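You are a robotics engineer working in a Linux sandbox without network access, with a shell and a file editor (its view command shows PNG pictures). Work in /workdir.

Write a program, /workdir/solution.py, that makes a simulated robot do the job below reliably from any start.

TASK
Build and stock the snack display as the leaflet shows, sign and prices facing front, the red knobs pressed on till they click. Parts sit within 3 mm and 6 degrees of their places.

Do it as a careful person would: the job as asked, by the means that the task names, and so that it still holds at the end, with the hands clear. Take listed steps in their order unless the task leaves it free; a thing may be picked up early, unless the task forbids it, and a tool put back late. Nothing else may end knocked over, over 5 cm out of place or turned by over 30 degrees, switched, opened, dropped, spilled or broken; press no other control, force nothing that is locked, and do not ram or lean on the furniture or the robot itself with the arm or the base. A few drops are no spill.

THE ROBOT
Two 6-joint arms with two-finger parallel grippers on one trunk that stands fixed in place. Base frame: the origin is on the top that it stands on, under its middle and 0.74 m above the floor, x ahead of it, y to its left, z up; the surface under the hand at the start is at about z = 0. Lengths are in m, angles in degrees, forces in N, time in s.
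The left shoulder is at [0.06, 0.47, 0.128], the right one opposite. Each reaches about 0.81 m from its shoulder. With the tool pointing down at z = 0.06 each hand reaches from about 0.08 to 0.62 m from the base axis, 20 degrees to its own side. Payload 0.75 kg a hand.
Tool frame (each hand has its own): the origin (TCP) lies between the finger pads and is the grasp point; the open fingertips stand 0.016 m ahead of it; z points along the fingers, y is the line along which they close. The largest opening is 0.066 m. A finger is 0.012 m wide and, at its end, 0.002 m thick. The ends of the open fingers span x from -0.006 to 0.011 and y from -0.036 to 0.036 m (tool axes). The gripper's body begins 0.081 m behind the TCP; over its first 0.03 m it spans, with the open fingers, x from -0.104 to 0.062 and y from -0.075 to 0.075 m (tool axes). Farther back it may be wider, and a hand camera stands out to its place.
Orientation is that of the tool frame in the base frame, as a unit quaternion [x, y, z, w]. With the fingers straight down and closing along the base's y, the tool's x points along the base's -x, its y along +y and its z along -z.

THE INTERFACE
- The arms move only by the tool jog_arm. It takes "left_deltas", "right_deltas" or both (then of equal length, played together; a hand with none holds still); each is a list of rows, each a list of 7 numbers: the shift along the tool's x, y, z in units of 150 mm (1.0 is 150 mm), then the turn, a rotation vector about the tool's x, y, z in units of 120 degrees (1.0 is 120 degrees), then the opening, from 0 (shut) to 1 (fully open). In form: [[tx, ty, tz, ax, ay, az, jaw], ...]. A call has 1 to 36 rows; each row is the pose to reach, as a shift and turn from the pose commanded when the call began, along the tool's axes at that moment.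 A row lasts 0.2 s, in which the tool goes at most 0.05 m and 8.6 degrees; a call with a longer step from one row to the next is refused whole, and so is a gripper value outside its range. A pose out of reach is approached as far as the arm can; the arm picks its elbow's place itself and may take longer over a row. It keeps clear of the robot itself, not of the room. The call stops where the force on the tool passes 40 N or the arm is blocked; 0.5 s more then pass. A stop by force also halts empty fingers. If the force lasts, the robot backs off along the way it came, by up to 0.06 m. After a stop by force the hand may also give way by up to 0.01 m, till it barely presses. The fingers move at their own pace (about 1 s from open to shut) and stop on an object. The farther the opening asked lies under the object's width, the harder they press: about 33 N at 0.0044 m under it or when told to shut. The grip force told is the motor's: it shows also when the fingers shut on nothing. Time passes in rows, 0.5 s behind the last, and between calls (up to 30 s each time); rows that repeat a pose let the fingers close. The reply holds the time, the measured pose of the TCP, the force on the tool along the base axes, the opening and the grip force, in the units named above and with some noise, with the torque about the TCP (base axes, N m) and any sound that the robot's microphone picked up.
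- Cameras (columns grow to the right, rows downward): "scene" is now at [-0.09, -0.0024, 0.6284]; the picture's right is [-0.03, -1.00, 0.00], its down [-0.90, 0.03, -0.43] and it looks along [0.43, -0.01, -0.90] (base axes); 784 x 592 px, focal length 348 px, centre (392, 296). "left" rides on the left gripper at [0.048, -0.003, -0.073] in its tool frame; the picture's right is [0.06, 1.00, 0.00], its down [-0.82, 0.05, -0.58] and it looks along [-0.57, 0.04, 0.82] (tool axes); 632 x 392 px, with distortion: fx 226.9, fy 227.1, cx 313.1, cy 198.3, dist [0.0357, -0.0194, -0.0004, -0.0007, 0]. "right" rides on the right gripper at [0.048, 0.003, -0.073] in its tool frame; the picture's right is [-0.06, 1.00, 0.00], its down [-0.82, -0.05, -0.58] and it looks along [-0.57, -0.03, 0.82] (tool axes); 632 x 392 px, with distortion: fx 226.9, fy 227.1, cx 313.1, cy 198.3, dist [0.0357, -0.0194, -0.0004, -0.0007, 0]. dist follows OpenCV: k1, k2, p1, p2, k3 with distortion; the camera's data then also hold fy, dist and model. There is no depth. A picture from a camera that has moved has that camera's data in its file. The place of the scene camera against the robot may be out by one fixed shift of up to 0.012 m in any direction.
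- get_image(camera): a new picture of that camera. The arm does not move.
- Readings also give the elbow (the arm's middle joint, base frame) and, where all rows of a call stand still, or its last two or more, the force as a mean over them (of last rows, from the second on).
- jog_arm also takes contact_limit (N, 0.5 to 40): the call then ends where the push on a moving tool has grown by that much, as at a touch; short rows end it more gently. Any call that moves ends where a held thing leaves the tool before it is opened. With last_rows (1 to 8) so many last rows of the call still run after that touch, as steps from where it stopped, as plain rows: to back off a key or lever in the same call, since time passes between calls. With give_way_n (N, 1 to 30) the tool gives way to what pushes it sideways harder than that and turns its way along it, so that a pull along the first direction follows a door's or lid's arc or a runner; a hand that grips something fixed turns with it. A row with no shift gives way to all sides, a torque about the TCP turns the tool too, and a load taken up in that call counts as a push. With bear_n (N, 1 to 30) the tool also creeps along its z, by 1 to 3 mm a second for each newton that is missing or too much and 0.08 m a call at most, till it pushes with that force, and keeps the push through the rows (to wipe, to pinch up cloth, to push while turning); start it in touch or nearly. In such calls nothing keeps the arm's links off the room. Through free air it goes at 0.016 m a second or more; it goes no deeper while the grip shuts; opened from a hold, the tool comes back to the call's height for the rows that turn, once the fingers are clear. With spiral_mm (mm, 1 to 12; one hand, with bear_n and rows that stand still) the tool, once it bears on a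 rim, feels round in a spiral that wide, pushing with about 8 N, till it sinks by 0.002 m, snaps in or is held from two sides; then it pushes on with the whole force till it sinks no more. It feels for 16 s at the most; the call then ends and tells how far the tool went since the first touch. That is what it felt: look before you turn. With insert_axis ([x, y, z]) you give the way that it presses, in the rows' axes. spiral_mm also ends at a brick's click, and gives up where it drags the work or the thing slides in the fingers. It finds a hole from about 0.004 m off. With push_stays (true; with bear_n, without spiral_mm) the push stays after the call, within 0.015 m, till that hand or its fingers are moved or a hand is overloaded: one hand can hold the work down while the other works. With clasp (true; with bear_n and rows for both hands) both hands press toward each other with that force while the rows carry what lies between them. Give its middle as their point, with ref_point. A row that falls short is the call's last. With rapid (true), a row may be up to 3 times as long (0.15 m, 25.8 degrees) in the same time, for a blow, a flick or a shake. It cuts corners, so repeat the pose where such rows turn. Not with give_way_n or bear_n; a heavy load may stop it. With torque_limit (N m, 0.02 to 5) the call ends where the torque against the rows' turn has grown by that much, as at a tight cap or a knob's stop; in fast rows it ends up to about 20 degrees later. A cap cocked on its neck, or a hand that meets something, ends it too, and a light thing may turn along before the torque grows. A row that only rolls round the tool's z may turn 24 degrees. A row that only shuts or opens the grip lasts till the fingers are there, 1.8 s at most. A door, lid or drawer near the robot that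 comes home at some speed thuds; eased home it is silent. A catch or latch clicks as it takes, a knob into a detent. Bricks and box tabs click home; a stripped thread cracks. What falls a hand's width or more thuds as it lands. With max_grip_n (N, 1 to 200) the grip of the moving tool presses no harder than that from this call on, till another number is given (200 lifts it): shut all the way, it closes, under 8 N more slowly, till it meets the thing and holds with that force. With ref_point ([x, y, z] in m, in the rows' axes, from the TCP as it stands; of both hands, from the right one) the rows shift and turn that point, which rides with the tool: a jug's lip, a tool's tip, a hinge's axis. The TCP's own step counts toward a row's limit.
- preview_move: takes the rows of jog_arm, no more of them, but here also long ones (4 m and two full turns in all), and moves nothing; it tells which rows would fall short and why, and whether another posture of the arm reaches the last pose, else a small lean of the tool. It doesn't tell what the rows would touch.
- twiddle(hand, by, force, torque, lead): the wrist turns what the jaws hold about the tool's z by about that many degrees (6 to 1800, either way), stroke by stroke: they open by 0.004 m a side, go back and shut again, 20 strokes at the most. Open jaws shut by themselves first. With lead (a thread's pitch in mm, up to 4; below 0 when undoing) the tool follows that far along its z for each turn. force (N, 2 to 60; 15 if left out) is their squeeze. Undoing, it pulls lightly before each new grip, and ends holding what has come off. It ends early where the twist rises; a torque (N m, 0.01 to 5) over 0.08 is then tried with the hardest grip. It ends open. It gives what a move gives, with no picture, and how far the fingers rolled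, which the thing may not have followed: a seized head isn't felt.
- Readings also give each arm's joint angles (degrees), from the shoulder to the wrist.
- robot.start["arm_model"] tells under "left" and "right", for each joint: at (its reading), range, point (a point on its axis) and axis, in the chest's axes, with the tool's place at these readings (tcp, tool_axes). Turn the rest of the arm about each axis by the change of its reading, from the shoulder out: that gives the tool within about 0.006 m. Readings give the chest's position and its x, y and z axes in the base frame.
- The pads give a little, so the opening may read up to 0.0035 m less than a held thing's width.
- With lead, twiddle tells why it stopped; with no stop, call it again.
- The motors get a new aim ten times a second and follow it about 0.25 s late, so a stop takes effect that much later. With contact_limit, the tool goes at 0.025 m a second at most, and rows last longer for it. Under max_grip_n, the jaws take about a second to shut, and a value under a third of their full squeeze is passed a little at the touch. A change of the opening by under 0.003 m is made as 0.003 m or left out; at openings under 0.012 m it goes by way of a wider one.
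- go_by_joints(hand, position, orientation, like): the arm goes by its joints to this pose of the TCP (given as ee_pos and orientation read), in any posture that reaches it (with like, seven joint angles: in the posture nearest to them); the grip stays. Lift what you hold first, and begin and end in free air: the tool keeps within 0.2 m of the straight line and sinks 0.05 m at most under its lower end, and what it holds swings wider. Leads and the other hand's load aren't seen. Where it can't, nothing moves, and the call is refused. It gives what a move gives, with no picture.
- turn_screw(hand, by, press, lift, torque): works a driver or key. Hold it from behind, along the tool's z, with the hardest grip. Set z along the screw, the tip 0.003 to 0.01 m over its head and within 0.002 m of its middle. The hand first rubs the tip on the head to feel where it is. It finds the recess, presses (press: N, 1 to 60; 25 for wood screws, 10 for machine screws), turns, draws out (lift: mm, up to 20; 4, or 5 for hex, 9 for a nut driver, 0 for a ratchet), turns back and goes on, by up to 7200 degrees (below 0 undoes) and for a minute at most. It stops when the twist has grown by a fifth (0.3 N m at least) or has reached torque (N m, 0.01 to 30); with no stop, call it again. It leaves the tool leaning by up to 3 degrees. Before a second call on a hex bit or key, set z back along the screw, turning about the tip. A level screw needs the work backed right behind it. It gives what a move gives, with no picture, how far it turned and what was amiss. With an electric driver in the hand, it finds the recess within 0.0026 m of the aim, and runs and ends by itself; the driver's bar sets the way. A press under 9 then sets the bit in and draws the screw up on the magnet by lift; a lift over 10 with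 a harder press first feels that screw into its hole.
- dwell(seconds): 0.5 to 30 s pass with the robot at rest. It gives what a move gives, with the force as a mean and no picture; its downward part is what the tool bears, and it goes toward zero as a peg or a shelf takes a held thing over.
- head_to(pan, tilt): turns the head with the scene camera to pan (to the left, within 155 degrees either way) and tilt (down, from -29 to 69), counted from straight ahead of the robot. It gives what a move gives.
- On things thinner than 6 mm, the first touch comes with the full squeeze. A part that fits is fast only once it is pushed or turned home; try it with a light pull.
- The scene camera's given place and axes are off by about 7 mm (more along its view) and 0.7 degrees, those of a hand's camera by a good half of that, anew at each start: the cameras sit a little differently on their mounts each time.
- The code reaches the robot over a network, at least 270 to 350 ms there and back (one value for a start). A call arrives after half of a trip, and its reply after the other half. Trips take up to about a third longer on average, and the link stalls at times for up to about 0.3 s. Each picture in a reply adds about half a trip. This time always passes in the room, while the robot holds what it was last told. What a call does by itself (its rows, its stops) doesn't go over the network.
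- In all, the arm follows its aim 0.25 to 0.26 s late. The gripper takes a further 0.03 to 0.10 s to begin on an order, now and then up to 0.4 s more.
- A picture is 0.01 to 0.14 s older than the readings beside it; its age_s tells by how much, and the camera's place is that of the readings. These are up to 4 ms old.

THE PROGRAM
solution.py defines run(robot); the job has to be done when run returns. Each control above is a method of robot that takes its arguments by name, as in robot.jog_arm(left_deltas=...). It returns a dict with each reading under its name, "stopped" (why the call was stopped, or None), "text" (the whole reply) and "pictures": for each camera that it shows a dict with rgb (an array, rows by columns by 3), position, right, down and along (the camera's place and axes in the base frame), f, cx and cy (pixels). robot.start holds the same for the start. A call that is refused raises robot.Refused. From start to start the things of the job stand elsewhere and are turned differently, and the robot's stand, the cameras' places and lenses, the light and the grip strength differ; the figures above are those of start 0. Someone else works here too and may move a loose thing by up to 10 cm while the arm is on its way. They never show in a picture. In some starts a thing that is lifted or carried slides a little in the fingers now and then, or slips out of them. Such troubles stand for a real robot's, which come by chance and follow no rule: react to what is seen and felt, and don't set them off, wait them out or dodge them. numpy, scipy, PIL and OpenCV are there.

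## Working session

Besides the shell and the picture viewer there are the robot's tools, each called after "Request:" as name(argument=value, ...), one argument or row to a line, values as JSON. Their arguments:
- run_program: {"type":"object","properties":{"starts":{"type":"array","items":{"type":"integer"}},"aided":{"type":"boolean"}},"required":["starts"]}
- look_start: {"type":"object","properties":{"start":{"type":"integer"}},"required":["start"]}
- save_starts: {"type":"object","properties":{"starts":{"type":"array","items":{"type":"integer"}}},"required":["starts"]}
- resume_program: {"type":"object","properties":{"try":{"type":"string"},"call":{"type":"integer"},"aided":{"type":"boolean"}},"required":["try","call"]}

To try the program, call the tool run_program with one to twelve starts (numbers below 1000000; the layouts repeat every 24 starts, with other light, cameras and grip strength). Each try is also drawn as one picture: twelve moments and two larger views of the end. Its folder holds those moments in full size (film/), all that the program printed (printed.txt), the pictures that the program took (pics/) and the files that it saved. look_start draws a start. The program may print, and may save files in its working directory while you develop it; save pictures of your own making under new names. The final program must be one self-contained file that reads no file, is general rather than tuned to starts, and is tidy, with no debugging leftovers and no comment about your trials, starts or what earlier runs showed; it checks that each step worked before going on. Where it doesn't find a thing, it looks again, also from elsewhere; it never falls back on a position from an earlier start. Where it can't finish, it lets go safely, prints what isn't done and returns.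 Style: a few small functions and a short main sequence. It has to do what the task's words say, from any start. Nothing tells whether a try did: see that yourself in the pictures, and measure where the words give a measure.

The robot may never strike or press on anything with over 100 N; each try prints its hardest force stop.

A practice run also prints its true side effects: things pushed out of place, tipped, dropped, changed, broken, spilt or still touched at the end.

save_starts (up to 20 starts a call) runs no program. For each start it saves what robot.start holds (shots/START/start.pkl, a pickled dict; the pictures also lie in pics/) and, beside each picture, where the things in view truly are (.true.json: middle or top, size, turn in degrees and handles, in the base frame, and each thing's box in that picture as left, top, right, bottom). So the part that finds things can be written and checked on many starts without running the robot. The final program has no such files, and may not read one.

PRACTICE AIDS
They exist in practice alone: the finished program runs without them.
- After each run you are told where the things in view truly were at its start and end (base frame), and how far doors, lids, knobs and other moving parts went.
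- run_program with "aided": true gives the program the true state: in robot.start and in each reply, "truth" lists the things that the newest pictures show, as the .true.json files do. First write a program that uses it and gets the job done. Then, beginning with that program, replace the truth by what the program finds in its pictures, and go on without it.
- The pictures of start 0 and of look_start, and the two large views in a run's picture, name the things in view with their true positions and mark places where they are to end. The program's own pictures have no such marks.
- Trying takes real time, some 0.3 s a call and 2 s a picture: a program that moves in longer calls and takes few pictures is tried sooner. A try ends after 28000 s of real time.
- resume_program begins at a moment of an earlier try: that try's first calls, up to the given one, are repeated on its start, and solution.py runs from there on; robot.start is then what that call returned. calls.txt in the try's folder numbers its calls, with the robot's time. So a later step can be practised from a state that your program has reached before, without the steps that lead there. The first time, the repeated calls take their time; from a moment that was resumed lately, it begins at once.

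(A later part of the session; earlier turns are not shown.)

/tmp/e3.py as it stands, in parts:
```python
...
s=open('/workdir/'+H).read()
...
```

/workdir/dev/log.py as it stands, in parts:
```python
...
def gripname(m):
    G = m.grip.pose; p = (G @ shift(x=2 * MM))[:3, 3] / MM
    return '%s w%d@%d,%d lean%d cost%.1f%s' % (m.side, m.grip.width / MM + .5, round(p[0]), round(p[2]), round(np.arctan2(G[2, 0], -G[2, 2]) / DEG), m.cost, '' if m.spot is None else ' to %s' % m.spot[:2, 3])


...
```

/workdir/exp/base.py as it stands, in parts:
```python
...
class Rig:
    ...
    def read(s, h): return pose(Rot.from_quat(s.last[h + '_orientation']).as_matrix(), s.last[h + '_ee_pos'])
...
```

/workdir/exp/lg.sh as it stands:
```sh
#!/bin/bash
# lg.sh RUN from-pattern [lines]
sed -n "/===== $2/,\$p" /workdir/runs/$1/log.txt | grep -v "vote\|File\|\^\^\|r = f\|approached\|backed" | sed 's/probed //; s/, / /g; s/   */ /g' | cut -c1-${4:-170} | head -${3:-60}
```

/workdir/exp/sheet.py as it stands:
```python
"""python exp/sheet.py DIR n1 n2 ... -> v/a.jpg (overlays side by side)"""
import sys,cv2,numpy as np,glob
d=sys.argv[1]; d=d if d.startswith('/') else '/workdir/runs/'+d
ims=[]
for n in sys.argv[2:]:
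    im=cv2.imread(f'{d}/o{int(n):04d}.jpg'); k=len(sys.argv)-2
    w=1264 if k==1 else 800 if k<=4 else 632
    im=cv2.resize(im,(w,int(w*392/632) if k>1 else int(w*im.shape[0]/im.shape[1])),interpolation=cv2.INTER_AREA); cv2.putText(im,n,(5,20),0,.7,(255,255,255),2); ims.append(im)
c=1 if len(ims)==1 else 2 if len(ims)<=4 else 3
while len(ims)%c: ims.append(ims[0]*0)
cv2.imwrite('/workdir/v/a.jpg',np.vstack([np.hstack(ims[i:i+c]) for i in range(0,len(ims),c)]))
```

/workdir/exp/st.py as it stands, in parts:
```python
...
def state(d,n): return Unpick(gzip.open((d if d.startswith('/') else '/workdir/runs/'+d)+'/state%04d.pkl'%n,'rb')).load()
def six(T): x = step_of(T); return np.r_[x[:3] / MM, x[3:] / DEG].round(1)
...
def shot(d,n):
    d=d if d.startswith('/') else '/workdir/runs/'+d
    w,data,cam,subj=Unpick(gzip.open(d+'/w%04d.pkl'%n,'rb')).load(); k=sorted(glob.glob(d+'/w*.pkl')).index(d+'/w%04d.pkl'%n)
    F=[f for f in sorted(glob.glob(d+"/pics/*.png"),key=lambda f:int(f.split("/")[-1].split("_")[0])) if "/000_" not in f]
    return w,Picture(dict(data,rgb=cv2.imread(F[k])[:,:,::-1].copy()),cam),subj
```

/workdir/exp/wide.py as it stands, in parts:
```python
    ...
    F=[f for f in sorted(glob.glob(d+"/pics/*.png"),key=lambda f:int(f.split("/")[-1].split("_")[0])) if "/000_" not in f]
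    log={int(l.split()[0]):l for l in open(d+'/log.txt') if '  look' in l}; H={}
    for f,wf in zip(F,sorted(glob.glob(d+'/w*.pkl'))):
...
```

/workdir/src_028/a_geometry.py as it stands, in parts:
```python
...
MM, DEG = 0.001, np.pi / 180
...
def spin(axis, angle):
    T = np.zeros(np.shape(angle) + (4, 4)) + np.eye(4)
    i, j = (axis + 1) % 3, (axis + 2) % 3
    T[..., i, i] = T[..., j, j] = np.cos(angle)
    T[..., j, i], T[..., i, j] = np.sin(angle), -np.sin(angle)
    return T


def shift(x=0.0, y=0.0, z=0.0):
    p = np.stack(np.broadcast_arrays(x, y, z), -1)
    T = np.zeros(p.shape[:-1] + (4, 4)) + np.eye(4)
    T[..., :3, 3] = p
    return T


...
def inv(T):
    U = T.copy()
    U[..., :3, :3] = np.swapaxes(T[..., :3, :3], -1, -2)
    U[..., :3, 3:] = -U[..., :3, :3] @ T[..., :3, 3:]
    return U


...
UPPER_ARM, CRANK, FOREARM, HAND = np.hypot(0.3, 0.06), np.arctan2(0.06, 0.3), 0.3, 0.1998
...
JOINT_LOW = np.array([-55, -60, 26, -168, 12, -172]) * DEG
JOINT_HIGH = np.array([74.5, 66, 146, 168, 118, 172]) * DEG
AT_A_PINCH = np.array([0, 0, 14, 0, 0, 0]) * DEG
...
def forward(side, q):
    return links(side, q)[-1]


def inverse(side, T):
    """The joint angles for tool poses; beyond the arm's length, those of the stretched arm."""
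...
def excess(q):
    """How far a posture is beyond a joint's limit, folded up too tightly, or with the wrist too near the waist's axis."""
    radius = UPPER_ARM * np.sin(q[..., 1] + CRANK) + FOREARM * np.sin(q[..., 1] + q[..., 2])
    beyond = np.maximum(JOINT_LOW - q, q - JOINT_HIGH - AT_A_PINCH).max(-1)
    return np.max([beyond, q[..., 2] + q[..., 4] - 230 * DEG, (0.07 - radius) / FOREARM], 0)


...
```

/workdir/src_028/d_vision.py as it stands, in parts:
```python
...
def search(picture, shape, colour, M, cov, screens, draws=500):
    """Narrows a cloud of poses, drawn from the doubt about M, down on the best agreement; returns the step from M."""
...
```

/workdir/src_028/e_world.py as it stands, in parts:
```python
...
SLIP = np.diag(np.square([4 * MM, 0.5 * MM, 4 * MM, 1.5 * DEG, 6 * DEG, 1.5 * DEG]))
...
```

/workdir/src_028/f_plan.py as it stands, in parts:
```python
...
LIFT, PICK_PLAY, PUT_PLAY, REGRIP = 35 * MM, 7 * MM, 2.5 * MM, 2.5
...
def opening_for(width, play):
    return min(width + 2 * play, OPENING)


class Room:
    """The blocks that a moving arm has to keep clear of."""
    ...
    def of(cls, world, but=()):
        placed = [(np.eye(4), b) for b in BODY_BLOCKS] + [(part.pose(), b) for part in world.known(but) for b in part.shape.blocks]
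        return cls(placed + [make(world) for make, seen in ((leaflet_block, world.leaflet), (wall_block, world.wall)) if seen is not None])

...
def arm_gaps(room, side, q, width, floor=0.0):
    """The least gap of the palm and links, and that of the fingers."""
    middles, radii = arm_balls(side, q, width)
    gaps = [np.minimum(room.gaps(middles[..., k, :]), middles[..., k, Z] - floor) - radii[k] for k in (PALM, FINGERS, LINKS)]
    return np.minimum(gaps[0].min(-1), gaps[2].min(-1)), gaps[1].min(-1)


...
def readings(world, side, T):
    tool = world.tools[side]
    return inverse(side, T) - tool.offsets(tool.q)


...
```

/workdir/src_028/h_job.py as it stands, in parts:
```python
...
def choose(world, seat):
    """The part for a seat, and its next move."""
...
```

View /workdir/v/a.jpg

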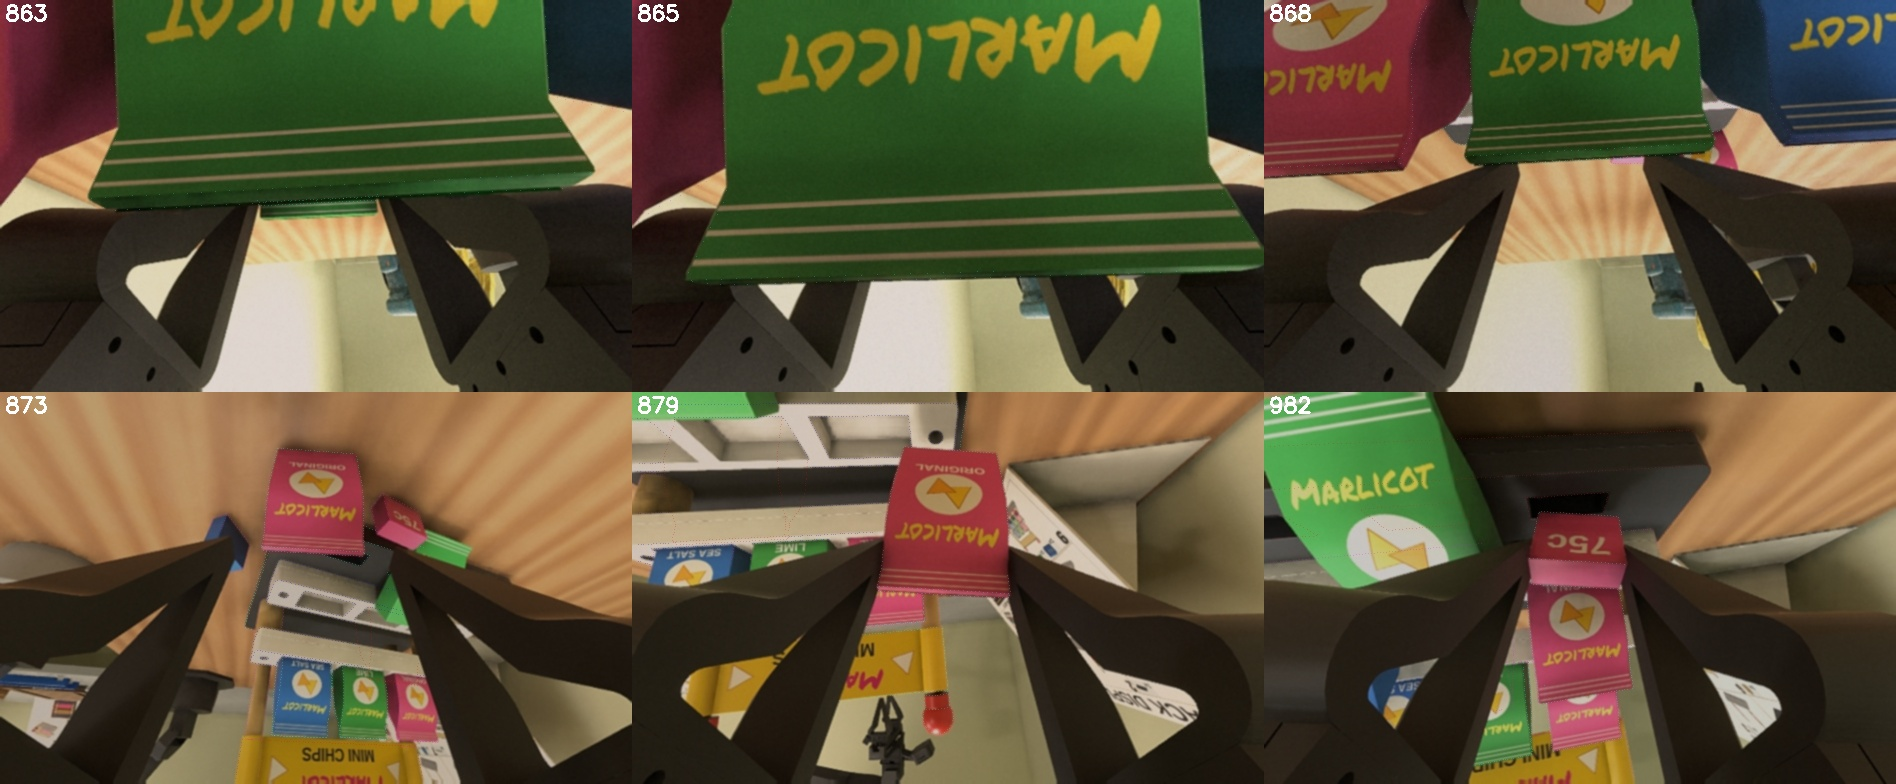

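```bash
cd /workdir; export OMP_NUM_THREADS=1; cat > /tmp/f.py <<'E'
exec(open('/workdir/exp/st.py').read())
import sys
f=open('/workdir/runs/%s/follows.pkl'%sys.argv[1],'rb'); R=[]
while True:
    try: R.append(pickle.load(f))
    except EOFError: break
for c,side,load,a,k,q0,aim0,path,q1,aim1,r in R:
    if int(sys.argv[2])<=c<=int(sys.argv[3]):
        prev=path[-2] if len(path)>1 else q0
        print(c,'aim0-q0',((aim0-q0)/DEG).round(1),'last',((path[-1]-prev)/DEG).round(2),'miss',((q1-path[-1])/DEG).round(1),'dz %.1f'%((forward(side,q1)-forward(side,path[-1]))[2,3]/MM), 'free' if k.get('free',True) else '')
print((q1/DEG).round(), side)
for c,side,load,a,k,q0,aim0,path,q1,aim1,r in R:
    if c==int(sys.argv[2])+1: print((q1/DEG).round())
E
python /tmp/f.py 028_start61 714 746
```

```text
715 aim0-q0 [ 0.1  0.3 -0.5  0.1  0.3  0.1] last [-0.17 -1.08  3.01  0.41 -2.25 -0.28] miss [-0.1  1.   0.1  0.3 -0.1 -0.1] dz -11.3 free
716 aim0-q0 [-0.1 -1.1  0.5  0.3 -0.3 -0.1] last [-0.17 -0.91  2.68  0.41 -2.09 -0.28] miss [ 0.  -0.4  0.9 -0.  -0.5 -0.2] dz -0.5 free
718 aim0-q0 [-0.1 -0.7 -0.   0.3  0.  -0. ] last [ 0.03 -0.12  0.63  0.44 -0.73  0.2 ] miss [ 0.1 -0.3  0.7 -0.2 -0.6  0.3] dz -0.5 free
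719 aim0-q0 [ 0.  -0.9  0.4  0.3 -0.2  0.1] last [-0.11 -0.35  1.29  0.85 -1.3  -0.47] miss [-0.   0.2 -0.5  0.1  0.3 -0.3] dz 1.1 
720 aim0-q0 [-0.1 -1.1  1.   0.2 -0.7  0.1] last [ 0.07 -0.57  1.91  0.37 -1.81  0.17] miss [ 0.1 -0.2  0.2 -0.1 -0.2 -0.2] dz 1.6 
721 aim0-q0 [ 0.1 -0.7  0.3  0.4 -0.2  0.3] last [-0.32 -0.56  1.94  0.72 -1.59 -0.27] miss [-0.  -0.2 -0.3  0.3  0.1 -0.2] dz 4.1 
722 aim0-q0 [-0.1 -0.7  0.8 -0.  -0.4  0.1] last [-0.36 -0.77  2.89  0.46 -2.21 -0.47] miss [ 0.2 -0.4 -0.6  0.1  0.4  0.1] dz 7.7 
724 aim0-q0 [-0.2 -0.3  0.7  0.3 -0.5 -0.1] last [-0.17 -1.05  2.95  0.41 -2.23 -0.27] miss [ 0.  -0.8 -0.2  0.1  0.3 -0.2] dz 9.4 free
725 aim0-q0 [-0.2 -0.8  0.5  0.3 -0.4 -0.1] last [-0.17 -0.9   2.65  0.41 -2.08 -0.28] miss [ 0.   0.3 -1.1 -0.1  0.6 -0.2] dz 2.6 free
727 aim0-q0 [-0.1 -0.7 -0.3  0.3  0.2 -0. ] last [-0.07 -1.65  3.84  0.85 -3.12 -0.13] miss [-0.   0.4  0.1 -0.2  0.   0.2] dz -4.7 free
728 aim0-q0 [-0.1 -1.   0.5  0.3 -0.3 -0.2] last [ 0.03 -0.92  1.71  0.86 -1.83 -0.35] miss [-0.1 -0.3  0.9  0.4 -0.7 -0.3] dz -1.5 
729 aim0-q0 [ 0.2 -0.6 -0.4 -0.1  0.4  0.2] last [ 0.15 -0.06  0.44  0.13 -0.73  0.25] miss [-0.1 -0.1  0.2  0.2 -0.3 -0.2] dz 0.7 
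730 aim0-q0 [ 0.3 -0.6  0.3  0.1 -0.   0.3] last [-0.15 -0.61  1.84  0.46 -1.41 -0.3 ] miss [-0.  -0.7  0.9  0.2 -1.1  0.2] dz 3.3 
731 aim0-q0 [-0.1 -0.2 -0.4  0.1  0.8 -0.3] last [-0.37 -0.19  1.57  0.68 -0.92 -0.88] miss [ 0.1 -1.   0.8  0.2 -1.   0.2] dz 6.8 
733 aim0-q0 [-0.   0.2 -0.6 -0.3  0.8  0.2] last [ 0.01 -1.11  3.05  0.04 -2.4  -0.33] miss [ 0.1 -0.9  0.5 -0.  -0.2  0.1] dz 6.9 free
734 aim0-q0 [-0.1 -0.8  0.4  0.2 -0.3 -0.2] last [ 0.01 -0.98  2.8   0.05 -2.28 -0.32] miss [ 0.1 -0.1  0.2  0.3 -0.2 -0.1] dz 0.4 free
736 aim0-q0 [ 0.  -0.8 -0.1  0.2  0.1 -0. ] last [ 0.01 -0.82  2.5   0.07 -2.13 -0.33] miss [ 0.   0.7 -0.2  0.2 -0.1 -0.1] dz -5.9 free
738 aim0-q0 [ 0.1 -0.6 -0.3  0.2  0.3  0. ] last [ 0.01 -0.77  2.4   0.08 -2.09 -0.33] miss [-0.   0.4  0.2  0.4  0.  -0.4] dz -5.7 free
740 aim0-q0 [ 0.1 -0.7 -0.1  0.3  0.  -0. ] last [ 0.06 -0.08 -0.43 -0.47 -0.32  0.3 ] miss [ 0.  -0.1  0.2 -0.6 -0.6  0.4] dz 0.5 free
741 aim0-q0 [ 0.1 -0.8 -0.5 -0.2 -0.2  0.1] last [-0.12 -0.17  1.16  0.72 -1.22 -0.79] miss [-0.1 -0.   0.   0.2  0.3 -0.1] dz -0.1 
742 aim0-q0 [-0.1 -0.9  0.5  0.1 -0.7 -0. ] last [-0.05 -0.06  0.81 -0.14 -1.72 -0.22] miss [ 0.1  0.  -0.5 -0.2  0.7  0.2] dz 2.2 
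743 aim0-q0 [-0.2 -0.6  1.  -0.1 -1.  -0.3] last [-0.04 -0.91  2.83  0.27 -2.78 -0.52] miss [-0.   0.1 -1.1  0.1  1.1  0. ] dz 4.9 
744 aim0-q0 [-0.  -1.   1.6  0.2 -1.4 -0.2] last [ 0.1  -1.3   4.12  0.01 -3.72 -0.43] miss [-0.1 -0.4 -0.8  0.1  0.7  0.2] dz 8.1 
746 aim0-q0 [ 0.2 -0.4  0.9  0.  -0.7 -0.4] last [ 0.01 -0.89  2.63  0.07 -2.19 -0.34] miss [-0.  -0.7 -0.4  0.1  0.6 -0. ] dz 9.2 free
[  4. -32. 109.   1. 101.   7.] left
[ 60.  47.  37.   6.  80. -25.]
```

```bash
cd /workdir; export OMP_NUM_THREADS=1; exp/lg.sh 028_start63 "right knob" 22 200; ls runs/028_start63/ | grep "^w01[5-7]" | tr '\n' ' '
```

```text
 153 367.7 ===== right knob
 153 367.7 glance
 154 367.7 look
 154 367.7 sits [ 0.8 -1.2 -0.8 0.3 0.2 -0.2] True
 154 367.7 pick knob [139. 321. 16.] left w27@-1,21 lean-30 cost2.6
 155 370.6 grip 41.0 -> 40.1 0.0 tool moved [-0.3 -0. -0.2]
 157 378.3 look knob:ok(e0.75 p0.63 s5 n57 d2.5/0.3)
 159 382.0 look knob:ok(e0.63 p0.54 s0 n80 d0.7/0.0)
 161 386.9 grip 0.0 -> 23.3 29.8 tool moved [ 0.1 -0.1 0.1]
 163 388.9 look knob:okW(e0.64 p0.39 s3 n99 d4.3/6.9)
 163 388.9 in hand [-2.3 0. 3.6 -0.4 -7.1 -0. ]
 163 388.9 TROUBLE in install : the knob has shifted in the fingers
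 163 388.9 recover
 164 392.7 glance
 165 392.7 look
 167 402.5 glance
 168 402.5 look
 168 402.5 TROUBLE in recover : there is no room to put the knob down
 168 402.5 recover
 169 406.5 glance
 170 406.5 look
 170 406.5 glance
w0154.pkl w0157.pkl w0159.pkl w0163.pkl w0165.pkl w0168.pkl w0170.pkl w0171.pkl w0173.pkl w0174.pkl w0176.pkl w0177.pkl w0179.pkl 
```

```bash
cd /workdir; export OMP_NUM_THREADS=1; cat > /tmp/k.py <<'E'
exec(open('/workdir/exp/st.py').read())
w,pic,subj=shot('028_start63',165)
job=state('028_start63',153)
k=[p for p in w.parts if p.parent in w.tools.values()][0]
side='left'
seat=[s for s in job.seats if s.name=='right knob'][0]
part,move=choose(job.world,seat)
print(gripname(move), six(k.local))
home=seat.home(job.world)
for a in range(0,360,15):
    T=home@spin(Z,a*DEG)@inv(k.local)
    e=excess(readings(w,side,T))
    if e<5*DEG: print(a,(e/DEG).round(1),(readings(w,side,T)/DEG).round(),[(g/MM).round(1) for g in arm_gaps(Room.of(w,[k]),side,inverse(side,T),move.grip.width)])
print('planned',six(move.put_turn)[5], (readings(w,side,home@move.put_turn@move.grip.pose)/DEG).round())
T=shift(0.3,0.3)@inv(k.local)
for a in range(0,360,45):
    T=shift(0.3,0.3)@spin(Z,a*DEG)@inv(k.local); print(a,[(g/MM).round(1) for g in arm_gaps(Room.of(w,[k]),side,inverse(side,T),opening_for(27*MM,PICK_PLAY))])
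print(JOINT_LOW/DEG,JOINT_HIGH/DEG,AT_A_PINCH/DEG,CRANK/DEG)
E
python /tmp/k.py; python exp/sheet.py 028_start63 159 163
```

```text
Traceback (most recent call last):
  File "/tmp/k.py", line 8, in <module>
    print(gripname(move), six(k.local))
          ^^^^^^^^
NameError: name 'gripname' is not defined
```

View /workdir/v/a.jpg

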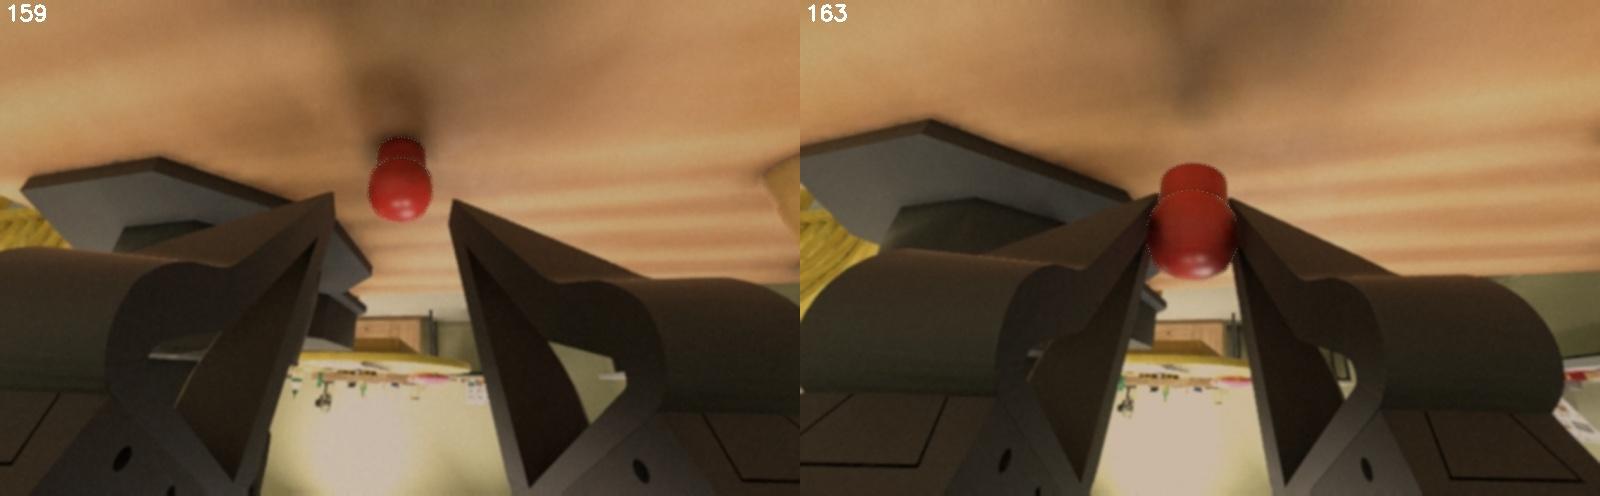

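```bash
cd /workdir; export OMP_NUM_THREADS=1; sed -i 's/print(gripname(move), six(k.local))/print(move.side, six(move.grip.pose), six(inv(k.local)))/' /tmp/k.py; python /tmp/k.py; cat src/a_geometry.py | sed -n '60,142p'
```

```text
left [  0.2   0.   22.1   0.  150.    0. ] [  4.8  -0.2  18.    0.1 157.1   0.6]
planned -37.5 [39. 34. 44.  3. 70.  5.]
0 [np.float64(59.6), np.float64(-13.6)]
45 [np.float64(49.9), np.float64(-13.7)]
90 [np.float64(36.4), np.float64(-4.9)]
135 [np.float64(36.2), np.float64(-13.2)]
180 [np.float64(36.4), np.float64(-13.7)]
225 [np.float64(36.3), np.float64(-13.6)]
270 [np.float64(36.4), np.float64(-5.1)]
315 [np.float64(50.0), np.float64(-13.3)]
[ -55.  -60.   26. -168.   12. -172.] [ 74.5  66.  146.  168.  118.  172. ] [ 0.  0. 14.  0.  0.  0.] 11.309932474020213
def motion(step):
    """The pose reached by a shift and a rotation vector."""
    T = shift(*np.moveaxis(step[..., :3], -1, 0))
    T[..., :3, :3] = Rotation.from_rotvec(step[..., 3:]).as_matrix()
    return T


def step_of(T):
    return np.concatenate([T[..., :3, 3], Rotation.from_matrix(T[..., :3, :3]).as_rotvec()], -1)


def adjoint(T):
    """Takes a small motion from the axes of T into the axes that T is given in."""
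    R = T[:3, :3]
    return np.block([[R, np.cross(T[:3, 3], R.T).T], [np.zeros((3, 3)), R]])


def norm(v):
    return np.linalg.norm(v, axis=-1)


def unit(v):
    return v / (norm(v)[..., None] + 1e-12)


# ---------------------------------------------------------------- the arms

SIDES = {'left': 1.0, 'right': -1.0}
UPPER_ARM, CRANK, FOREARM, HAND = np.hypot(0.3, 0.06), np.arctan2(0.06, 0.3), 0.3, 0.1998
JOINT_AXES = (Z, Y, Y, Z, Y, Z)
JOINT_LOW = np.array([-55, -60, 26, -168, 12, -172]) * DEG
JOINT_HIGH = np.array([74.5, 66, 146, 168, 118, 172]) * DEG
AT_A_PINCH = np.array([0, 0, 14, 0, 0, 0]) * DEG
OPENING = 0.066


def shoulder(side):
    return np.array([0.06, 0.47 * SIDES[side], 0.128])


def links(side, q):
    """The frames of the six joints and of the tool."""
    offsets = (shoulder(side), (0, 0, 0), (0.06, 0, 0.3), (0, 0, FOREARM), (0, 0, 0), (0, 0, 0))
    frames = [np.eye(4)]
    for k, (offset, axis) in enumerate(zip(offsets, JOINT_AXES)):
        frames.append(frames[-1] @ shift(*offset) @ spin(axis, q[..., k] * (-SIDES[side] if axis == Z else 1)))
    return frames[1:] + [frames[-1] @ shift(z=HAND)]


def forward(side, q):
    return links(side, q)[-1]


def inverse(side, T):
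    """The joint angles for tool poses; beyond the arm's length, those of the stretched arm."""
    wrist = T[..., :3, 3] - HAND * T[..., :3, Z] - shoulder(side)
    heading = np.arctan2(wrist[..., Y], wrist[..., X])
    cosine = np.clip((norm(wrist) ** 2 - UPPER_ARM ** 2 - FOREARM ** 2) / (2 * UPPER_ARM * FOREARM), -1, 1)
    elbow = np.arccos(cosine)
    lift = np.arctan2(norm(wrist[..., :2]), wrist[..., Z]) - np.arctan2(FOREARM * np.sin(elbow), UPPER_ARM + FOREARM * cosine)
    M = spin(Y, -lift - elbow) @ spin(Z, -heading) @ T
    mirror = -SIDES[side]
    return np.stack([mirror * heading, lift - CRANK, elbow + CRANK, mirror * np.arctan2(M[..., Y, Z], M[..., X, Z]),
                     np.arccos(np.clip(M[..., Z, Z], -1, 1)), mirror * np.arctan2(M[..., Z, Y], -M[..., Z, X])], -1)


def joint_motions(side, q):
    """Column k: the motion, in base axes, of all that joint k carries."""
    return np.stack([adjoint(frame)[:, 3 + axis] * (-SIDES[side] if axis == Z else 1)
                     for frame, axis in zip(links(side, q), JOINT_AXES)], 1)


def excess(q):
    """How far a posture is beyond a joint's limit, folded up too tightly, or with the wrist too near the waist's axis."""
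    radius = UPPER_ARM * np.sin(q[..., 1] + CRANK) + FOREARM * np.sin(q[..., 1] + q[..., 2])
    beyond = np.maximum(JOINT_LOW - q, q - JOINT_HIGH - AT_A_PINCH).max(-1)
    return np.max([beyond, q[..., 2] + q[..., 4] - 230 * DEG, (0.07 - radius) / FOREARM], 0)


def within_limits(q):
    return excess(q) < 0
```

```bash
cd /workdir; for f in runs/0*/log.txt; do grep -H -B4 "slipped out" $f | grep "slipped\|pick \|insert\|set down\|lined\|came" | tail -20 | sed 's#runs/##; s#/log.txt##' | cut -c1-140; done | tail -70
```

```text
020_start25- 385  778.1 set down
020_start25: 386  782.4 TROUBLE in must_follow : the shelf has slipped out of the fingers
020_start25: 402  815.1 TROUBLE in must_follow : the shelf has slipped out of the fingers
020_start25- 458  926.5 insert [ 0.  -1.2  5.2 13.5  0.   0. ]
020_start25: 459  933.9 TROUBLE in must_follow : the shelf has slipped out of the fingers
020_start32- 301  628.9 insert [ 0.  -1.2  4.6  2.7  0.   0. ]
020_start32: 302  633.9 TROUBLE in must_follow : the shelf has slipped out of the fingers
020_start32: 496 1012.8 TROUBLE in must_follow : the blue bag has slipped out of the fingers
022_start40- 124  285.4 set down
022_start40: 125  289.6 TROUBLE in must_follow : the header has slipped out of the fingers
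022_start40- 697 1471.4 set down
022_start40: 698 1477.9 TROUBLE in must_follow : the blue tag has slipped out of the fingers
027_start49- 216  445.5 insert [ 0.  -3.7  9.  24.   0.   0. ]
027_start49: 217  451.1 TROUBLE in follow : the knob has slipped out of the fingers
027_start49: 395  797.7 TROUBLE in follow : the shelf has slipped out of the fingers
027_start55- 431  941.0 insert [-4.5  4.5 11.6 16.5  7.5  0. ]
027_start55: 432  949.4 TROUBLE in follow : the blue bag has slipped out of the fingers
028_start69- 315  709.8 insert [ 0.  -1.2  5.2 13.5  0.   0. ]
028_start69: 316  715.4 TROUBLE in follow : the shelf has slipped out of the fingers
028_start70: 283  677.2 TROUBLE in follow : the shelf has slipped out of the fingers
028_start71- 301  643.2 insert [ 0.  -1.2  5.2 13.5  0.   0. ]
028_start71: 302  649.9 TROUBLE in follow : the shelf has slipped out of the fingers
```

```bash
cd /workdir; for r in 019 020 022 027 028; do grep -h "TROUBLE" runs/${r}_*/log.txt | sed 's/.*TROUBLE in [a-z_]* : //; s/[0-9]\+ mm/N mm/; s/green \|pink \|blue //' ; done | sort | uniq -c | sort -rn | head -40; ls -d runs/0{19,20,22,27,28}_* | wc -l
```

```text
     30 the bag is not to be found
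     15 no hand can take the bag
     14 the header is not where it was
     13 the bag is not where it was
     13 the bag does not sit in its place
     11 there is no room to put the knob down
     11 the left arm was left hand out of reach, approached as far as the arm can
      9 the mast is not to be found
      8 the shelf has slipped out of the fingers
      8 the right arm was right hand out of reach, approached as far as the arm can
      7 the header is not to be found
      6 the knob is not where it was
      6 no hand can take the tag
      5 the header does not sit in its place
      4 the print on the tag is not to be seen
      4 the mast does not go in
      4 the knob has shifted in the fingers
      3 the tag is not where it was
      3 the shelf is not where it was
      3 the right arm finds no free way
      3 the right arm cannot reach that far
      2 the tag does not go in
      2 the place for the tag is not where it was
      2 the left arm cannot reach that far
      2 the fingers shut on N mm, which is not the bag
      2 the bag has slipped out of the fingers
      2 the bag has shifted in the fingers
      1 the tag has slipped out of the fingers
      1 the tag has shifted in the fingers
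      1 the shelf is not to be found
      1 the shelf does not go in
      1 the riser is not where it was
      1 the riser is not to be found
      1 the plinth is not to be seen
      1 the left arm was stopped in row 20 (left hand): the force on the tool passed its limit at 40 N (the readings are from after the stop); the commanded pose is now the measured one
      1 the left arm was stopped in row 16 (left hand): the force on the tool passed its limit at 40 N (the readings are from after the stop); the commanded pose is now the measured one
      1 the left arm was stopped in row 10 (left hand): the arm was blocked (forearm on something outside); the commanded pose is now the measured one
      1 the knob has slipped out of the fingers
      1 the knob does not sit in its place
      1 the header has slipped out of the fingers
54
```

```bash
cd /workdir; for r in 027_start49 028_start69 028_start70 028_start71 020_start32; do echo == $r; grep -B12 -A16 "shelf has slipped" runs/$r/log.txt | grep "pick \|in hand\|grip \|reply\|slipped\|detect\|search" | cut -c1-170; done; grep -h "pick shelf" runs/02[278]_*/log.txt | sed 's/.*\] \(left\|right\) //; s/ cost.*//; s/ lean.*//' | sort | uniq -c
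```

```text
== 027_start49
 385  772.0 pick shelf [367. 330.  12.] left w13@33,28 lean0 cost1.2
 387  779.5    grip 27.0 -> 27.4 0.1 tool moved [-2.  -0.8 -0.1]
 394  795.9    grip 0.0 -> 11.8 26.3 tool moved [ 0.1 -0.2  0.5]
 395  797.7    reply {'stopped': 'stopped in row 6 (left hand): the held thing left the tool; the commanded pose is now the measured one', 'stopped in row 6 (left hand)':
 395  797.7 TROUBLE in follow : the shelf has slipped out of the fingers
 397  801.7    grip 27.0 -> 27.0 0.0 tool moved [-0.   0.1 -0. ]
 398  801.7    detect shelf 0.79 [369. 327.  12.] up [ 0. -0.  1.]
 400  807.9 search shelf
 402  811.8    detect shelf 0 [369. 327.  12.] up [ 0. -0.  1.]
 403  811.8 pick shelf [369. 327.  12.] left w40@2,21 lean20 cost1.2
 404  818.5    grip 54.0 -> 54.0 0.0 tool moved [-1.  -0.3 -0.6]
== 028_start69
 302  680.8 pick shelf [327. 379.  12.] left w13@-33,27 lean30 cost1.6
 304  688.4    grip 27.0 -> 26.6 0.1 tool moved [1.  0.2 0.4]
 313  707.7    grip 0.0 -> 11.5 29.4 tool moved [-1.2 -0.4 -1.5]
 315  709.8    in hand [-0.1  1.  -0.3  0.2  0.4 -0.1]
 316  715.4    reply {'stopped': 'stopped in row 11 (left hand): the held thing left the tool; the commanded pose is now the measured one', 'stopped in row 11 (left hand)
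 316  715.4 TROUBLE in follow : the shelf has slipped out of the fingers
 318  719.5    grip 27.0 -> 26.9 0.1 tool moved [0.  0.  0.1]
 319  719.5    detect shelf 0.61 [308. 418.  12.] up [ 0. -0.  1.]
 321  724.7 search shelf
 323  728.0    detect shelf 0 [308. 417.  12.] up [ 0. -0.  1.]
 324  728.0 pick shelf [308. 417.  12.] left w13@33,28 lean20 cost3.0
 325  734.9    grip 27.0 -> 26.9 0.1 tool moved [-0.8  0.2 -0.7]
== 028_start70
 273  652.9 pick shelf [427. 285.  12.] left w13@-33,28 lean10 cost1.2
 275  660.2    grip 27.0 -> 27.4 0.0 tool moved [-0.2 -0.   0.2]
 282  675.2    grip 0.0 -> 11.6 33.8 tool moved [ 0.2  0.1 -0.1]
 283  677.2    reply {'stopped': 'stopped in row 6 (left hand): the held thing left the tool; the commanded pose is now the measured one', 'stopped in row 6 (left hand)':
 283  677.2 TROUBLE in follow : the shelf has slipped out of the fingers
 285  681.3    grip 27.0 -> 27.0 0.0 tool moved [0. 0. 0.]
 286  681.3    detect shelf 0.83 [425. 287.  12.] up [ 0. -0.  1.]
 288  688.0 search shelf
 290  692.0    detect shelf 0 [425. 287.  12.] up [ 0. -0.  1.]
 291  692.0 pick shelf [425. 287.  12.] left w40@0,21 lean0 cost1.2
 292  700.3    grip 54.0 -> 54.0 0.0 tool moved [ 0.2 -0.4 -0. ]
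== 028_start71
 291  619.6 pick shelf [322. 438.  12.] left w13@33,27 lean30 cost1.6
 293  626.7    grip 27.0 -> 27.3 0.0 tool moved [ 0.7 -0.7  0.1]
 299  641.2    grip 0.0 -> 11.5 33.2 tool moved [-0.  0. -0.]
 301  643.2    in hand [-0.4 -0.1 -1.9  1.1 -0.2  0.2]
 302  649.9    reply {'stopped': 'stopped in row 15 (left hand): the held thing left the tool; the commanded pose is now the measured one', 'stopped in row 15 (left hand)
 302  649.9 TROUBLE in follow : the shelf has slipped out of the fingers
 304  653.8    grip 27.0 -> 27.1 0.1 tool moved [-0.   0.3 -0.1]
 305  653.8    detect shelf 0.66 [413. 530.  20.] up [-0.  1. -0.]
 307  658.9 search shelf
 309  662.7    detect shelf 0.73 [411. 516.  21.] up [-0.  1. -0.]
 310  662.7 pick shelf [411. 516.  21.] left w28@-106,27 lean30 cost10.5
 311  670.3    grip 41.5 -> 42.0 0.0 tool moved [-0.4 -0.2  0.6]
== 020_start32
 291  605.5 pick shelf [256. 308.  12.] left w13@33,28 lean20 cost2.6
 292  610.0    grip 27.0 -> 26.5 0.1 tool moved [-0.2  0.1  0.4]
 299  626.8    grip 0.0 -> 11.8 27.8 tool moved [-0.3  0.2  0.1]
 301  628.9    in hand [ 0.4 -1.7  0.1  0.1 -0.  -0.1]
 302  633.9    reply {'stopped': 'stopped in row 12 (left hand): the held thing left the tool; the commanded pose is now the measured one', 'heard': 'thud', 'stopped in r
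 302  633.9 TROUBLE in must_follow : the shelf has slipped out of the fingers
 304  638.0    grip 27.0 -> 27.0 0.1 tool moved [ 0.3  0.4 -0.1]
 305  638.0    detect shelf True [275. 312.  12.] up [ 0. -0.  1.]
 307  642.8 search shelf
 310  646.3 pick shelf [275. 312.  12.] left w13@-33,28 lean20 cost4.2
 311  650.1    grip 27.0 -> 27.0 0.1 tool moved [ 0.2 -0.2  0.8]
      9 w13@-33,27
      9 w13@-33,28
     21 w13@33,27
     18 w13@33,28
      1 w28@-106,27
      3 w28@-106,28
     10 w40@0,21
      4 w40@2,20
      4 w40@2,21
      1 w40@35,20
```

```bash
cd /workdir; python - <<'E'
import glob,re
for f in sorted(glob.glob('runs/02[0278]_*/log.txt')):
    L=open(f).read().split('\n')
    for i,l in enumerate(L):
        if 'pick shelf' in l:
            g=re.search(r'\] (.*) cost',l).group(1); out=''
            for m in L[i+1:i+150]:
                if 'grip 0.0' in m: out+=' '+' '.join(m.split()[5:7])
                if 'slipped' in m: out+=' SLIP'; break
                if 'leave; in hand' in m: 
                    v=[float(x) for x in m.split('[')[1].strip(']').split()]
                    out+=' big %s'%v if max(map(abs,v))>3 else ''; break
                if 'set down' in m or 'pick ' in m: out+=' set'; break
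            if 'SLIP' in out or 'big' in out or 'w13' not in g: print(f[5:16],g,out)
E
grep -h "pick shelf" runs/02[0278]_*/log.txt | grep w13 | grep -c left;  grep -h "pick shelf" runs/02[0278]_*/log.txt | grep w13 | grep -c right
```

```text
020_start24 left w13@33,27 lean30  11.5 33.3 big [0.2, -5.4, -2.6, -7.5, -0.6, 0.5]
020_start25 left w40@2,21 lean20  39.5 32.1 SLIP
020_start25 left w40@2,21 lean20  set
020_start25 left w13@33,27 lean30  11.6 32.3 SLIP
020_start27 left w13@33,28 lean10  11.5 32.8 big [-0.4, 1.3, 0.8, 4.3, 0.2, -0.1]
020_start31 left w40@0,21 lean0  39.6 32.8
020_start32 left w40@0,21 lean0  39.5 27.5
020_start32 left w13@33,28 lean20  11.8 27.8 SLIP
022_start36 left w28@-106,28 lean0  26.3 33.3 set
022_start36 right w40@2,20 lean30  39.6 32.9
022_start37 left w40@0,21 lean0  39.6 32.3 big [-0.8, -0.3, -3.8, 0.1, 0.4, -0.2]
022_start39 left w40@35,20 lean30  39.6 29.2
022_start40 left w40@2,21 lean20  39.4 27.0 big [-0.0, 0.3, -9.2, 0.1, 1.8, 0.1]
022_start41 left w13@33,28 lean10  11.5 32.5 big [0.4, -1.3, -5.6, -2.7, -0.3, -0.0]
022_start42 left w13@33,28 lean10  11.5 24.4 big [0.4, 0.1, 0.3, 4.2, -2.0, 0.5]
022_start43 left w40@0,21 lean0  39.4 31.8
022_start45 left w40@0,21 lean0  39.5 32.1
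022_start46 left w13@-33,27 lean30  11.5 33.1 big [-0.3, -1.6, -2.1, -3.2, -0.6, 0.6]
022_start47 left w40@0,21 lean0  39.7 25.5 big [-1.2, 0.3, -6.2, -0.1, 0.8, -0.0]
027_start48 left w40@2,20 lean30  39.2 32.9
027_start49 left w13@33,28 lean0  11.8 26.3 SLIP
027_start49 left w40@2,21 lean20  39.5 26.3
027_start49 left w13@33,27 lean30  11.8 26.1 big [0.4, 3.7, -0.0, 4.4, -0.4, 0.3]
027_start50 left w28@-106,28 lean10  26.4 32.5 set
027_start50 right w13@-33,28 lean0  11.6 33.0 big [0.1, 3.0, 3.9, 1.0, 0.2, 0.2]
027_start50 left w28@-106,28 lean0  26.4 33.2 set
027_start50 right w13@-33,28 lean20  11.6 32.9 big [0.3, 3.1, -0.3, 0.8, 0.0, 0.3]
027_start53 left w40@0,21 lean0  39.6 33.1
027_start55 left w13@33,28 lean10  11.8 27.7 big [0.6, 1.4, -8.7, 1.1, -0.8, 0.0]
027_start56 left w40@0,21 lean0  39.5 33.5
027_start58 left w13@33,27 lean30  11.6 29.4 big [0.3, 1.9, -6.6, 0.9, -0.6, 0.0]
028_start60 right w40@2,20 lean30  39.4 32.7
028_start61 left w40@0,21 lean0  39.5 26.0
028_start64 left w40@2,21 lean20  39.5 32.8
028_start66 left w40@2,21 lean20  39.6 27.2
028_start68 left w40@2,20 lean30  39.3 32.8
028_start69 left w40@0,21 lean0  39.5 28.5
028_start69 left w13@-33,27 lean30  11.5 29.4 SLIP
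028_start70 left w13@-33,28 lean10  11.6 33.8 SLIP
028_start70 left w40@0,21 lean0  39.5 33.0
028_start71 left w40@0,21 lean0  39.5 32.9 big [0.5, 0.3, -6.3, 0.2, 0.4, 0.0]
028_start71 left w13@33,27 lean30  11.5 33.2 SLIP
028_start71 left w28@-106,27 lean30  26.5 33.3
70
4
```

```bash
cd /workdir; cat src/c_belief.py; sed -n '1,244p' src/d_vision.py | awk '/^class Fit/,0'; grep -n "^class \|    def \|^def " src/d_vision.py
```

```text
# ---------------------------------------------------------------- what is believed: one Kalman filter over all frames

class Filter:
    """The covariance of the errors of all frames, each of which owns six or more slots."""

    SIZE = 200

    def __init__(self):
        self.cov, self.frames, self.used = np.zeros((self.SIZE, self.SIZE)), [], 0

    def enrol(self, frame, count):
        self.frames.append(frame)
        self.used += count
        return slice(self.used - count, self.used)

    def update(self, rows, information, pull):
        """Takes in a measurement of rows @ errors, in information form."""
        spread = self.cov @ rows.T
        gain = spread @ np.linalg.inv(np.eye(len(rows)) + information @ rows @ spread)
        self.cov -= gain @ information @ spread.T
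        self.cov = (self.cov + self.cov.T) / 2
        errors = gain @ pull
        for frame in self.frames:
            frame.correct(errors)

    def relation(self, frame, viewer):
        """The pose of frame as seen from viewer, how it depends on the errors, and its covariance."""
        T = frame.pose()
        rows = adjoint(inv(T)) @ (frame.sensitivity() - (viewer.sensitivity() if viewer else 0))
        return inv(viewer.pose()) @ T if viewer else T, rows, rows @ self.cov @ rows.T


def doubt(xy, z, tilt, yaw):
    """A covariance from standard deviations in mm and degrees."""
    return np.diag(np.square([xy * MM, xy * MM, z * MM, tilt * DEG, tilt * DEG, yaw * DEG]))


class Frame:
    """An uncertain pose on a parent frame, or in the room."""

    def __init__(self, belief, parent, local, cov):
        self.belief, self.parent, self.local = belief, parent, local
        self.slots = belief.enrol(self, 6)
        self.loosen(cov)

    def base(self):
        return self.parent.pose() if self.parent else np.eye(4)

    def inherited(self):
        return self.parent.sensitivity() if self.parent else np.zeros((6, Filter.SIZE))

    def pose(self):
        return self.base() @ self.local

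    def sensitivity(self):
        rows = self.inherited()
        rows[:, self.slots] += adjoint(self.pose())
        return rows

    def correct(self, errors):
        self.local = self.local @ motion(errors[self.slots])

    def loosen(self, cov, axes=None):
        """Adds doubt, given along the frame's own axes or along those of a pose in the room."""
        A = np.eye(6) if axes is None else adjoint(inv(self.pose()) @ axes)
        self.belief.cov[self.slots, self.slots] += A @ cov @ A.T

    def fade(self, share):
        self.belief.cov[self.slots] *= share
        self.belief.cov[:, self.slots] *= share

    def reset(self, parent, local, cov, axes=None):
        self.parent, self.local = parent, local
        self.fade(0)
        self.loosen(cov, axes)

    def turn(self, T):
        """Names the frame's axes anew, as the part's symmetry allows."""
        change = np.eye(Filter.SIZE)
        change[self.slots, self.slots] = adjoint(inv(T))
        self.local, self.belief.cov = self.local @ T, change @ self.belief.cov @ change.T

    def attach(self, parent):
        """Lets the frame ride on another parent from now on."""
        local, rows, _ = self.belief.relation(self, parent)
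        change = np.eye(Filter.SIZE)
        change[self.slots] = rows
        self.belief.cov = change @ self.belief.cov @ change.T
        self.parent, self.local = parent, local

    def pin(self, viewer, target, cov):
        """Takes in that the frame stands at the target pose on viewer, within cov."""
        T, rows, _ = self.belief.relation(self, viewer)
        information = np.linalg.inv(cov)
        self.belief.update(rows, information, information @ step_of(inv(T) @ target))


class Tool(Frame):
    """The true pose of a hand: each joint is off by a constant and sags with its load; a small rest changes with posture."""

    REST = doubt(0.6, 0.6, 0.2, 0.2)

    def __init__(self, belief, side, q):
        self.side, self.q, self.faults = side, q, np.zeros(12)
        super().__init__(belief, None, np.eye(4), self.REST)
        self.fault_slots = slice(belief.used, belief.used + 12)
        belief.used += 12
        belief.cov[self.fault_slots, self.fault_slots] = np.diag(np.square(np.r_[1, 1, 1, 1.8, 1.8, 1.8, 0, 0.15, 0.2, 0.5, 0.5, 0] * DEG))

    def influence(self, q):
        frames, motions = links(self.side, q), joint_motions(self.side, q)
        weights = [(6, frames[2]), (6, frames[4]), (5, frames[5] @ shift(z=0.1))]
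        load = sum(newtons * np.r_[0, 0, -1, np.cross(T[:3, 3], [0, 0, -1])] @ motions * (np.arange(6) < carriers)
                   for (newtons, T), carriers in zip(weights, (2, 3, 6)))
        return np.c_[np.eye(6), np.diag(load)]

    def offsets(self, q):
        return self.influence(q) @ self.faults

    def base(self):
        return forward(self.side, self.q + self.offsets(self.q))

    def inherited(self):
        rows = np.zeros((6, Filter.SIZE))
        rows[:, self.fault_slots] = joint_motions(self.side, self.q) @ self.influence(self.q)
        return rows

    def correct(self, errors):
        super().correct(errors)
        self.faults = self.faults + errors[self.fault_slots]

    def move_to(self, q):
        share = np.exp(-norm(q - self.q) / (50 * DEG))
        self.q, self.local = q, motion(share * step_of(self.local))
        self.fade(share)
        self.loosen((1 - share ** 2) * self.REST)

    def reading_for(self, T):
        """The joint readings at which the hand truly stands at T."""
        q = inverse(self.side, T @ inv(self.local))
        return q - self.offsets(q - self.offsets(q))


class Part(Frame):
    def __init__(self, belief, kind, colour):
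        super().__init__(belief, None, np.eye(4), np.zeros((6, 6)))
        self.kind, self.colour, self.shape = kind, colour, SHAPES[kind]
        self.known, self.doubted, self.seated, self.print_votes = False, False, False, 0.0
        self.tried, self.searches = collections.Counter(), 0

    def __str__(self):
        return f'{self.colour} {self.kind}' if self.colour in COLUMNS else self.kind

    def middle(self):
        return carry(self.pose(), self.shape.middle[None])[0]

    def hulls(self):
        return [carry(self.pose(), hull) for hull in self.shape.hulls]

    def stand(self, T, xy, yaw):
        """Puts the part on the table, with doubt only about where and how turned."""
        self.known, self.seated, self.print_votes, self.parent, self.local = True, False, 0.0, None, T
        self.reset(None, T, doubt(xy, 0.2, 0.15, yaw), shift(*self.middle()))


class Fit:
    """The pose near M in which a shape's outline matches a picture, and what that tells beyond the prior."""

    NOISE, SWELL, FLOOR = 0.7, 0.3, doubt(0.12, 0.12, 0.08, 0.08)

    def __init__(self, picture, shape, colour, M, cov, screens=(), draws=500):
        self.step = search(picture, shape, colour, M, cov, screens, draws) if draws else np.zeros(6)
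        self.edges = self.shown = self.count = self.merit = 0
        for reach in (4, 3, 2, 2):
            self.outline = outline = Outline(picture, shape, M @ motion(self.step), screens)
            if len(outline) < 8:
                return
            weights = self.settle(outline, *nearest_edges(picture, outline, reach), reach, cov)
        self.pose = M @ motion(self.step)
        self.count, self.shown, self.edges = len(outline), len(outline) / outline.whole, weights.mean()
        inside = lookup(picture.tint(colour), (outline.pixels - 2 * outline.normals)[None])[0]
        self.paint = inside[outline.outer].mean() if outline.outer.any() else 0.5
        self.surprise = self.step @ np.linalg.solve(cov + np.linalg.inv(self.information + 1e-3 * np.eye(6)), self.step)
        self.merit = self.edges - 0.004 * self.surprise

    def settle(self, outline, distances, clarity, reach, cov):
        """Robust least squares on the edges; all outer edges may swell together, as blur and glare make them."""
        slopes = np.c_[outline.slopes, outline.outer]
        aims = distances + outline.slopes @ self.step
        swell = 0.0
        for _ in range(5):
            weights = clarity / (1 + ((aims - slopes @ np.r_[self.step, swell]) / (0.45 * reach)) ** 2) ** 2
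            H, b = (slopes.T * weights) @ slopes / self.NOISE ** 2, (slopes.T * weights) @ aims / self.NOISE ** 2
            H[6, 6] += self.SWELL ** -2
            information, pull = H[:6, :6] - np.outer(H[6, :6], H[6, :6]) / H[6, 6], b[:6] - H[6, :6] * b[6] / H[6, 6]
            self.step = cov @ np.linalg.solve(np.eye(6) + information @ cov, pull)
            swell = (b[6] - H[6, :6] @ self.step) / H[6, 6]
        damping = np.linalg.inv(np.eye(6) + information @ self.FLOOR)
        self.information, self.pull = damping @ information, damping @ pull
        return weights


20:def ramp(values, a, b, c, d):
24:def hue_chroma_light(rgb):
30:def wooden(rgb, around, leeway, darkest=4.3):
35:def balance(rgb, history):
48:def table_hue(rgb):
57:def lookup(image, pixels):
63:def pose_of_picture(data):
67:class View:
70:    def __init__(self, data, camera):
74:    def project(self, points):
77:    def shows(self, pixels, border=5):
83:class Picture(View):
86:    def __init__(self, data, camera):
103:    def tint(self, colour):
109:    def softened(self, colour, scale):
115:def contrast(a, b):
120:def behind(planes, eye, points, margin):
127:class Outline:
130:    def __init__(self, picture, shape, M, screens=(), gap=3.0):
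157:    def __len__(self):
161:def agreement(picture, colour, outline, poses, scale):
171:def search(picture, shape, colour, M, cov, screens, draws=500):
194:def nearest_edges(picture, outline, reach):
208:class Fit:
213:    def __init__(self, picture, shape, colour, M, cov, screens=(), draws=500):
228:    def settle(self, outline, distances, clarity, reach, cov):
```

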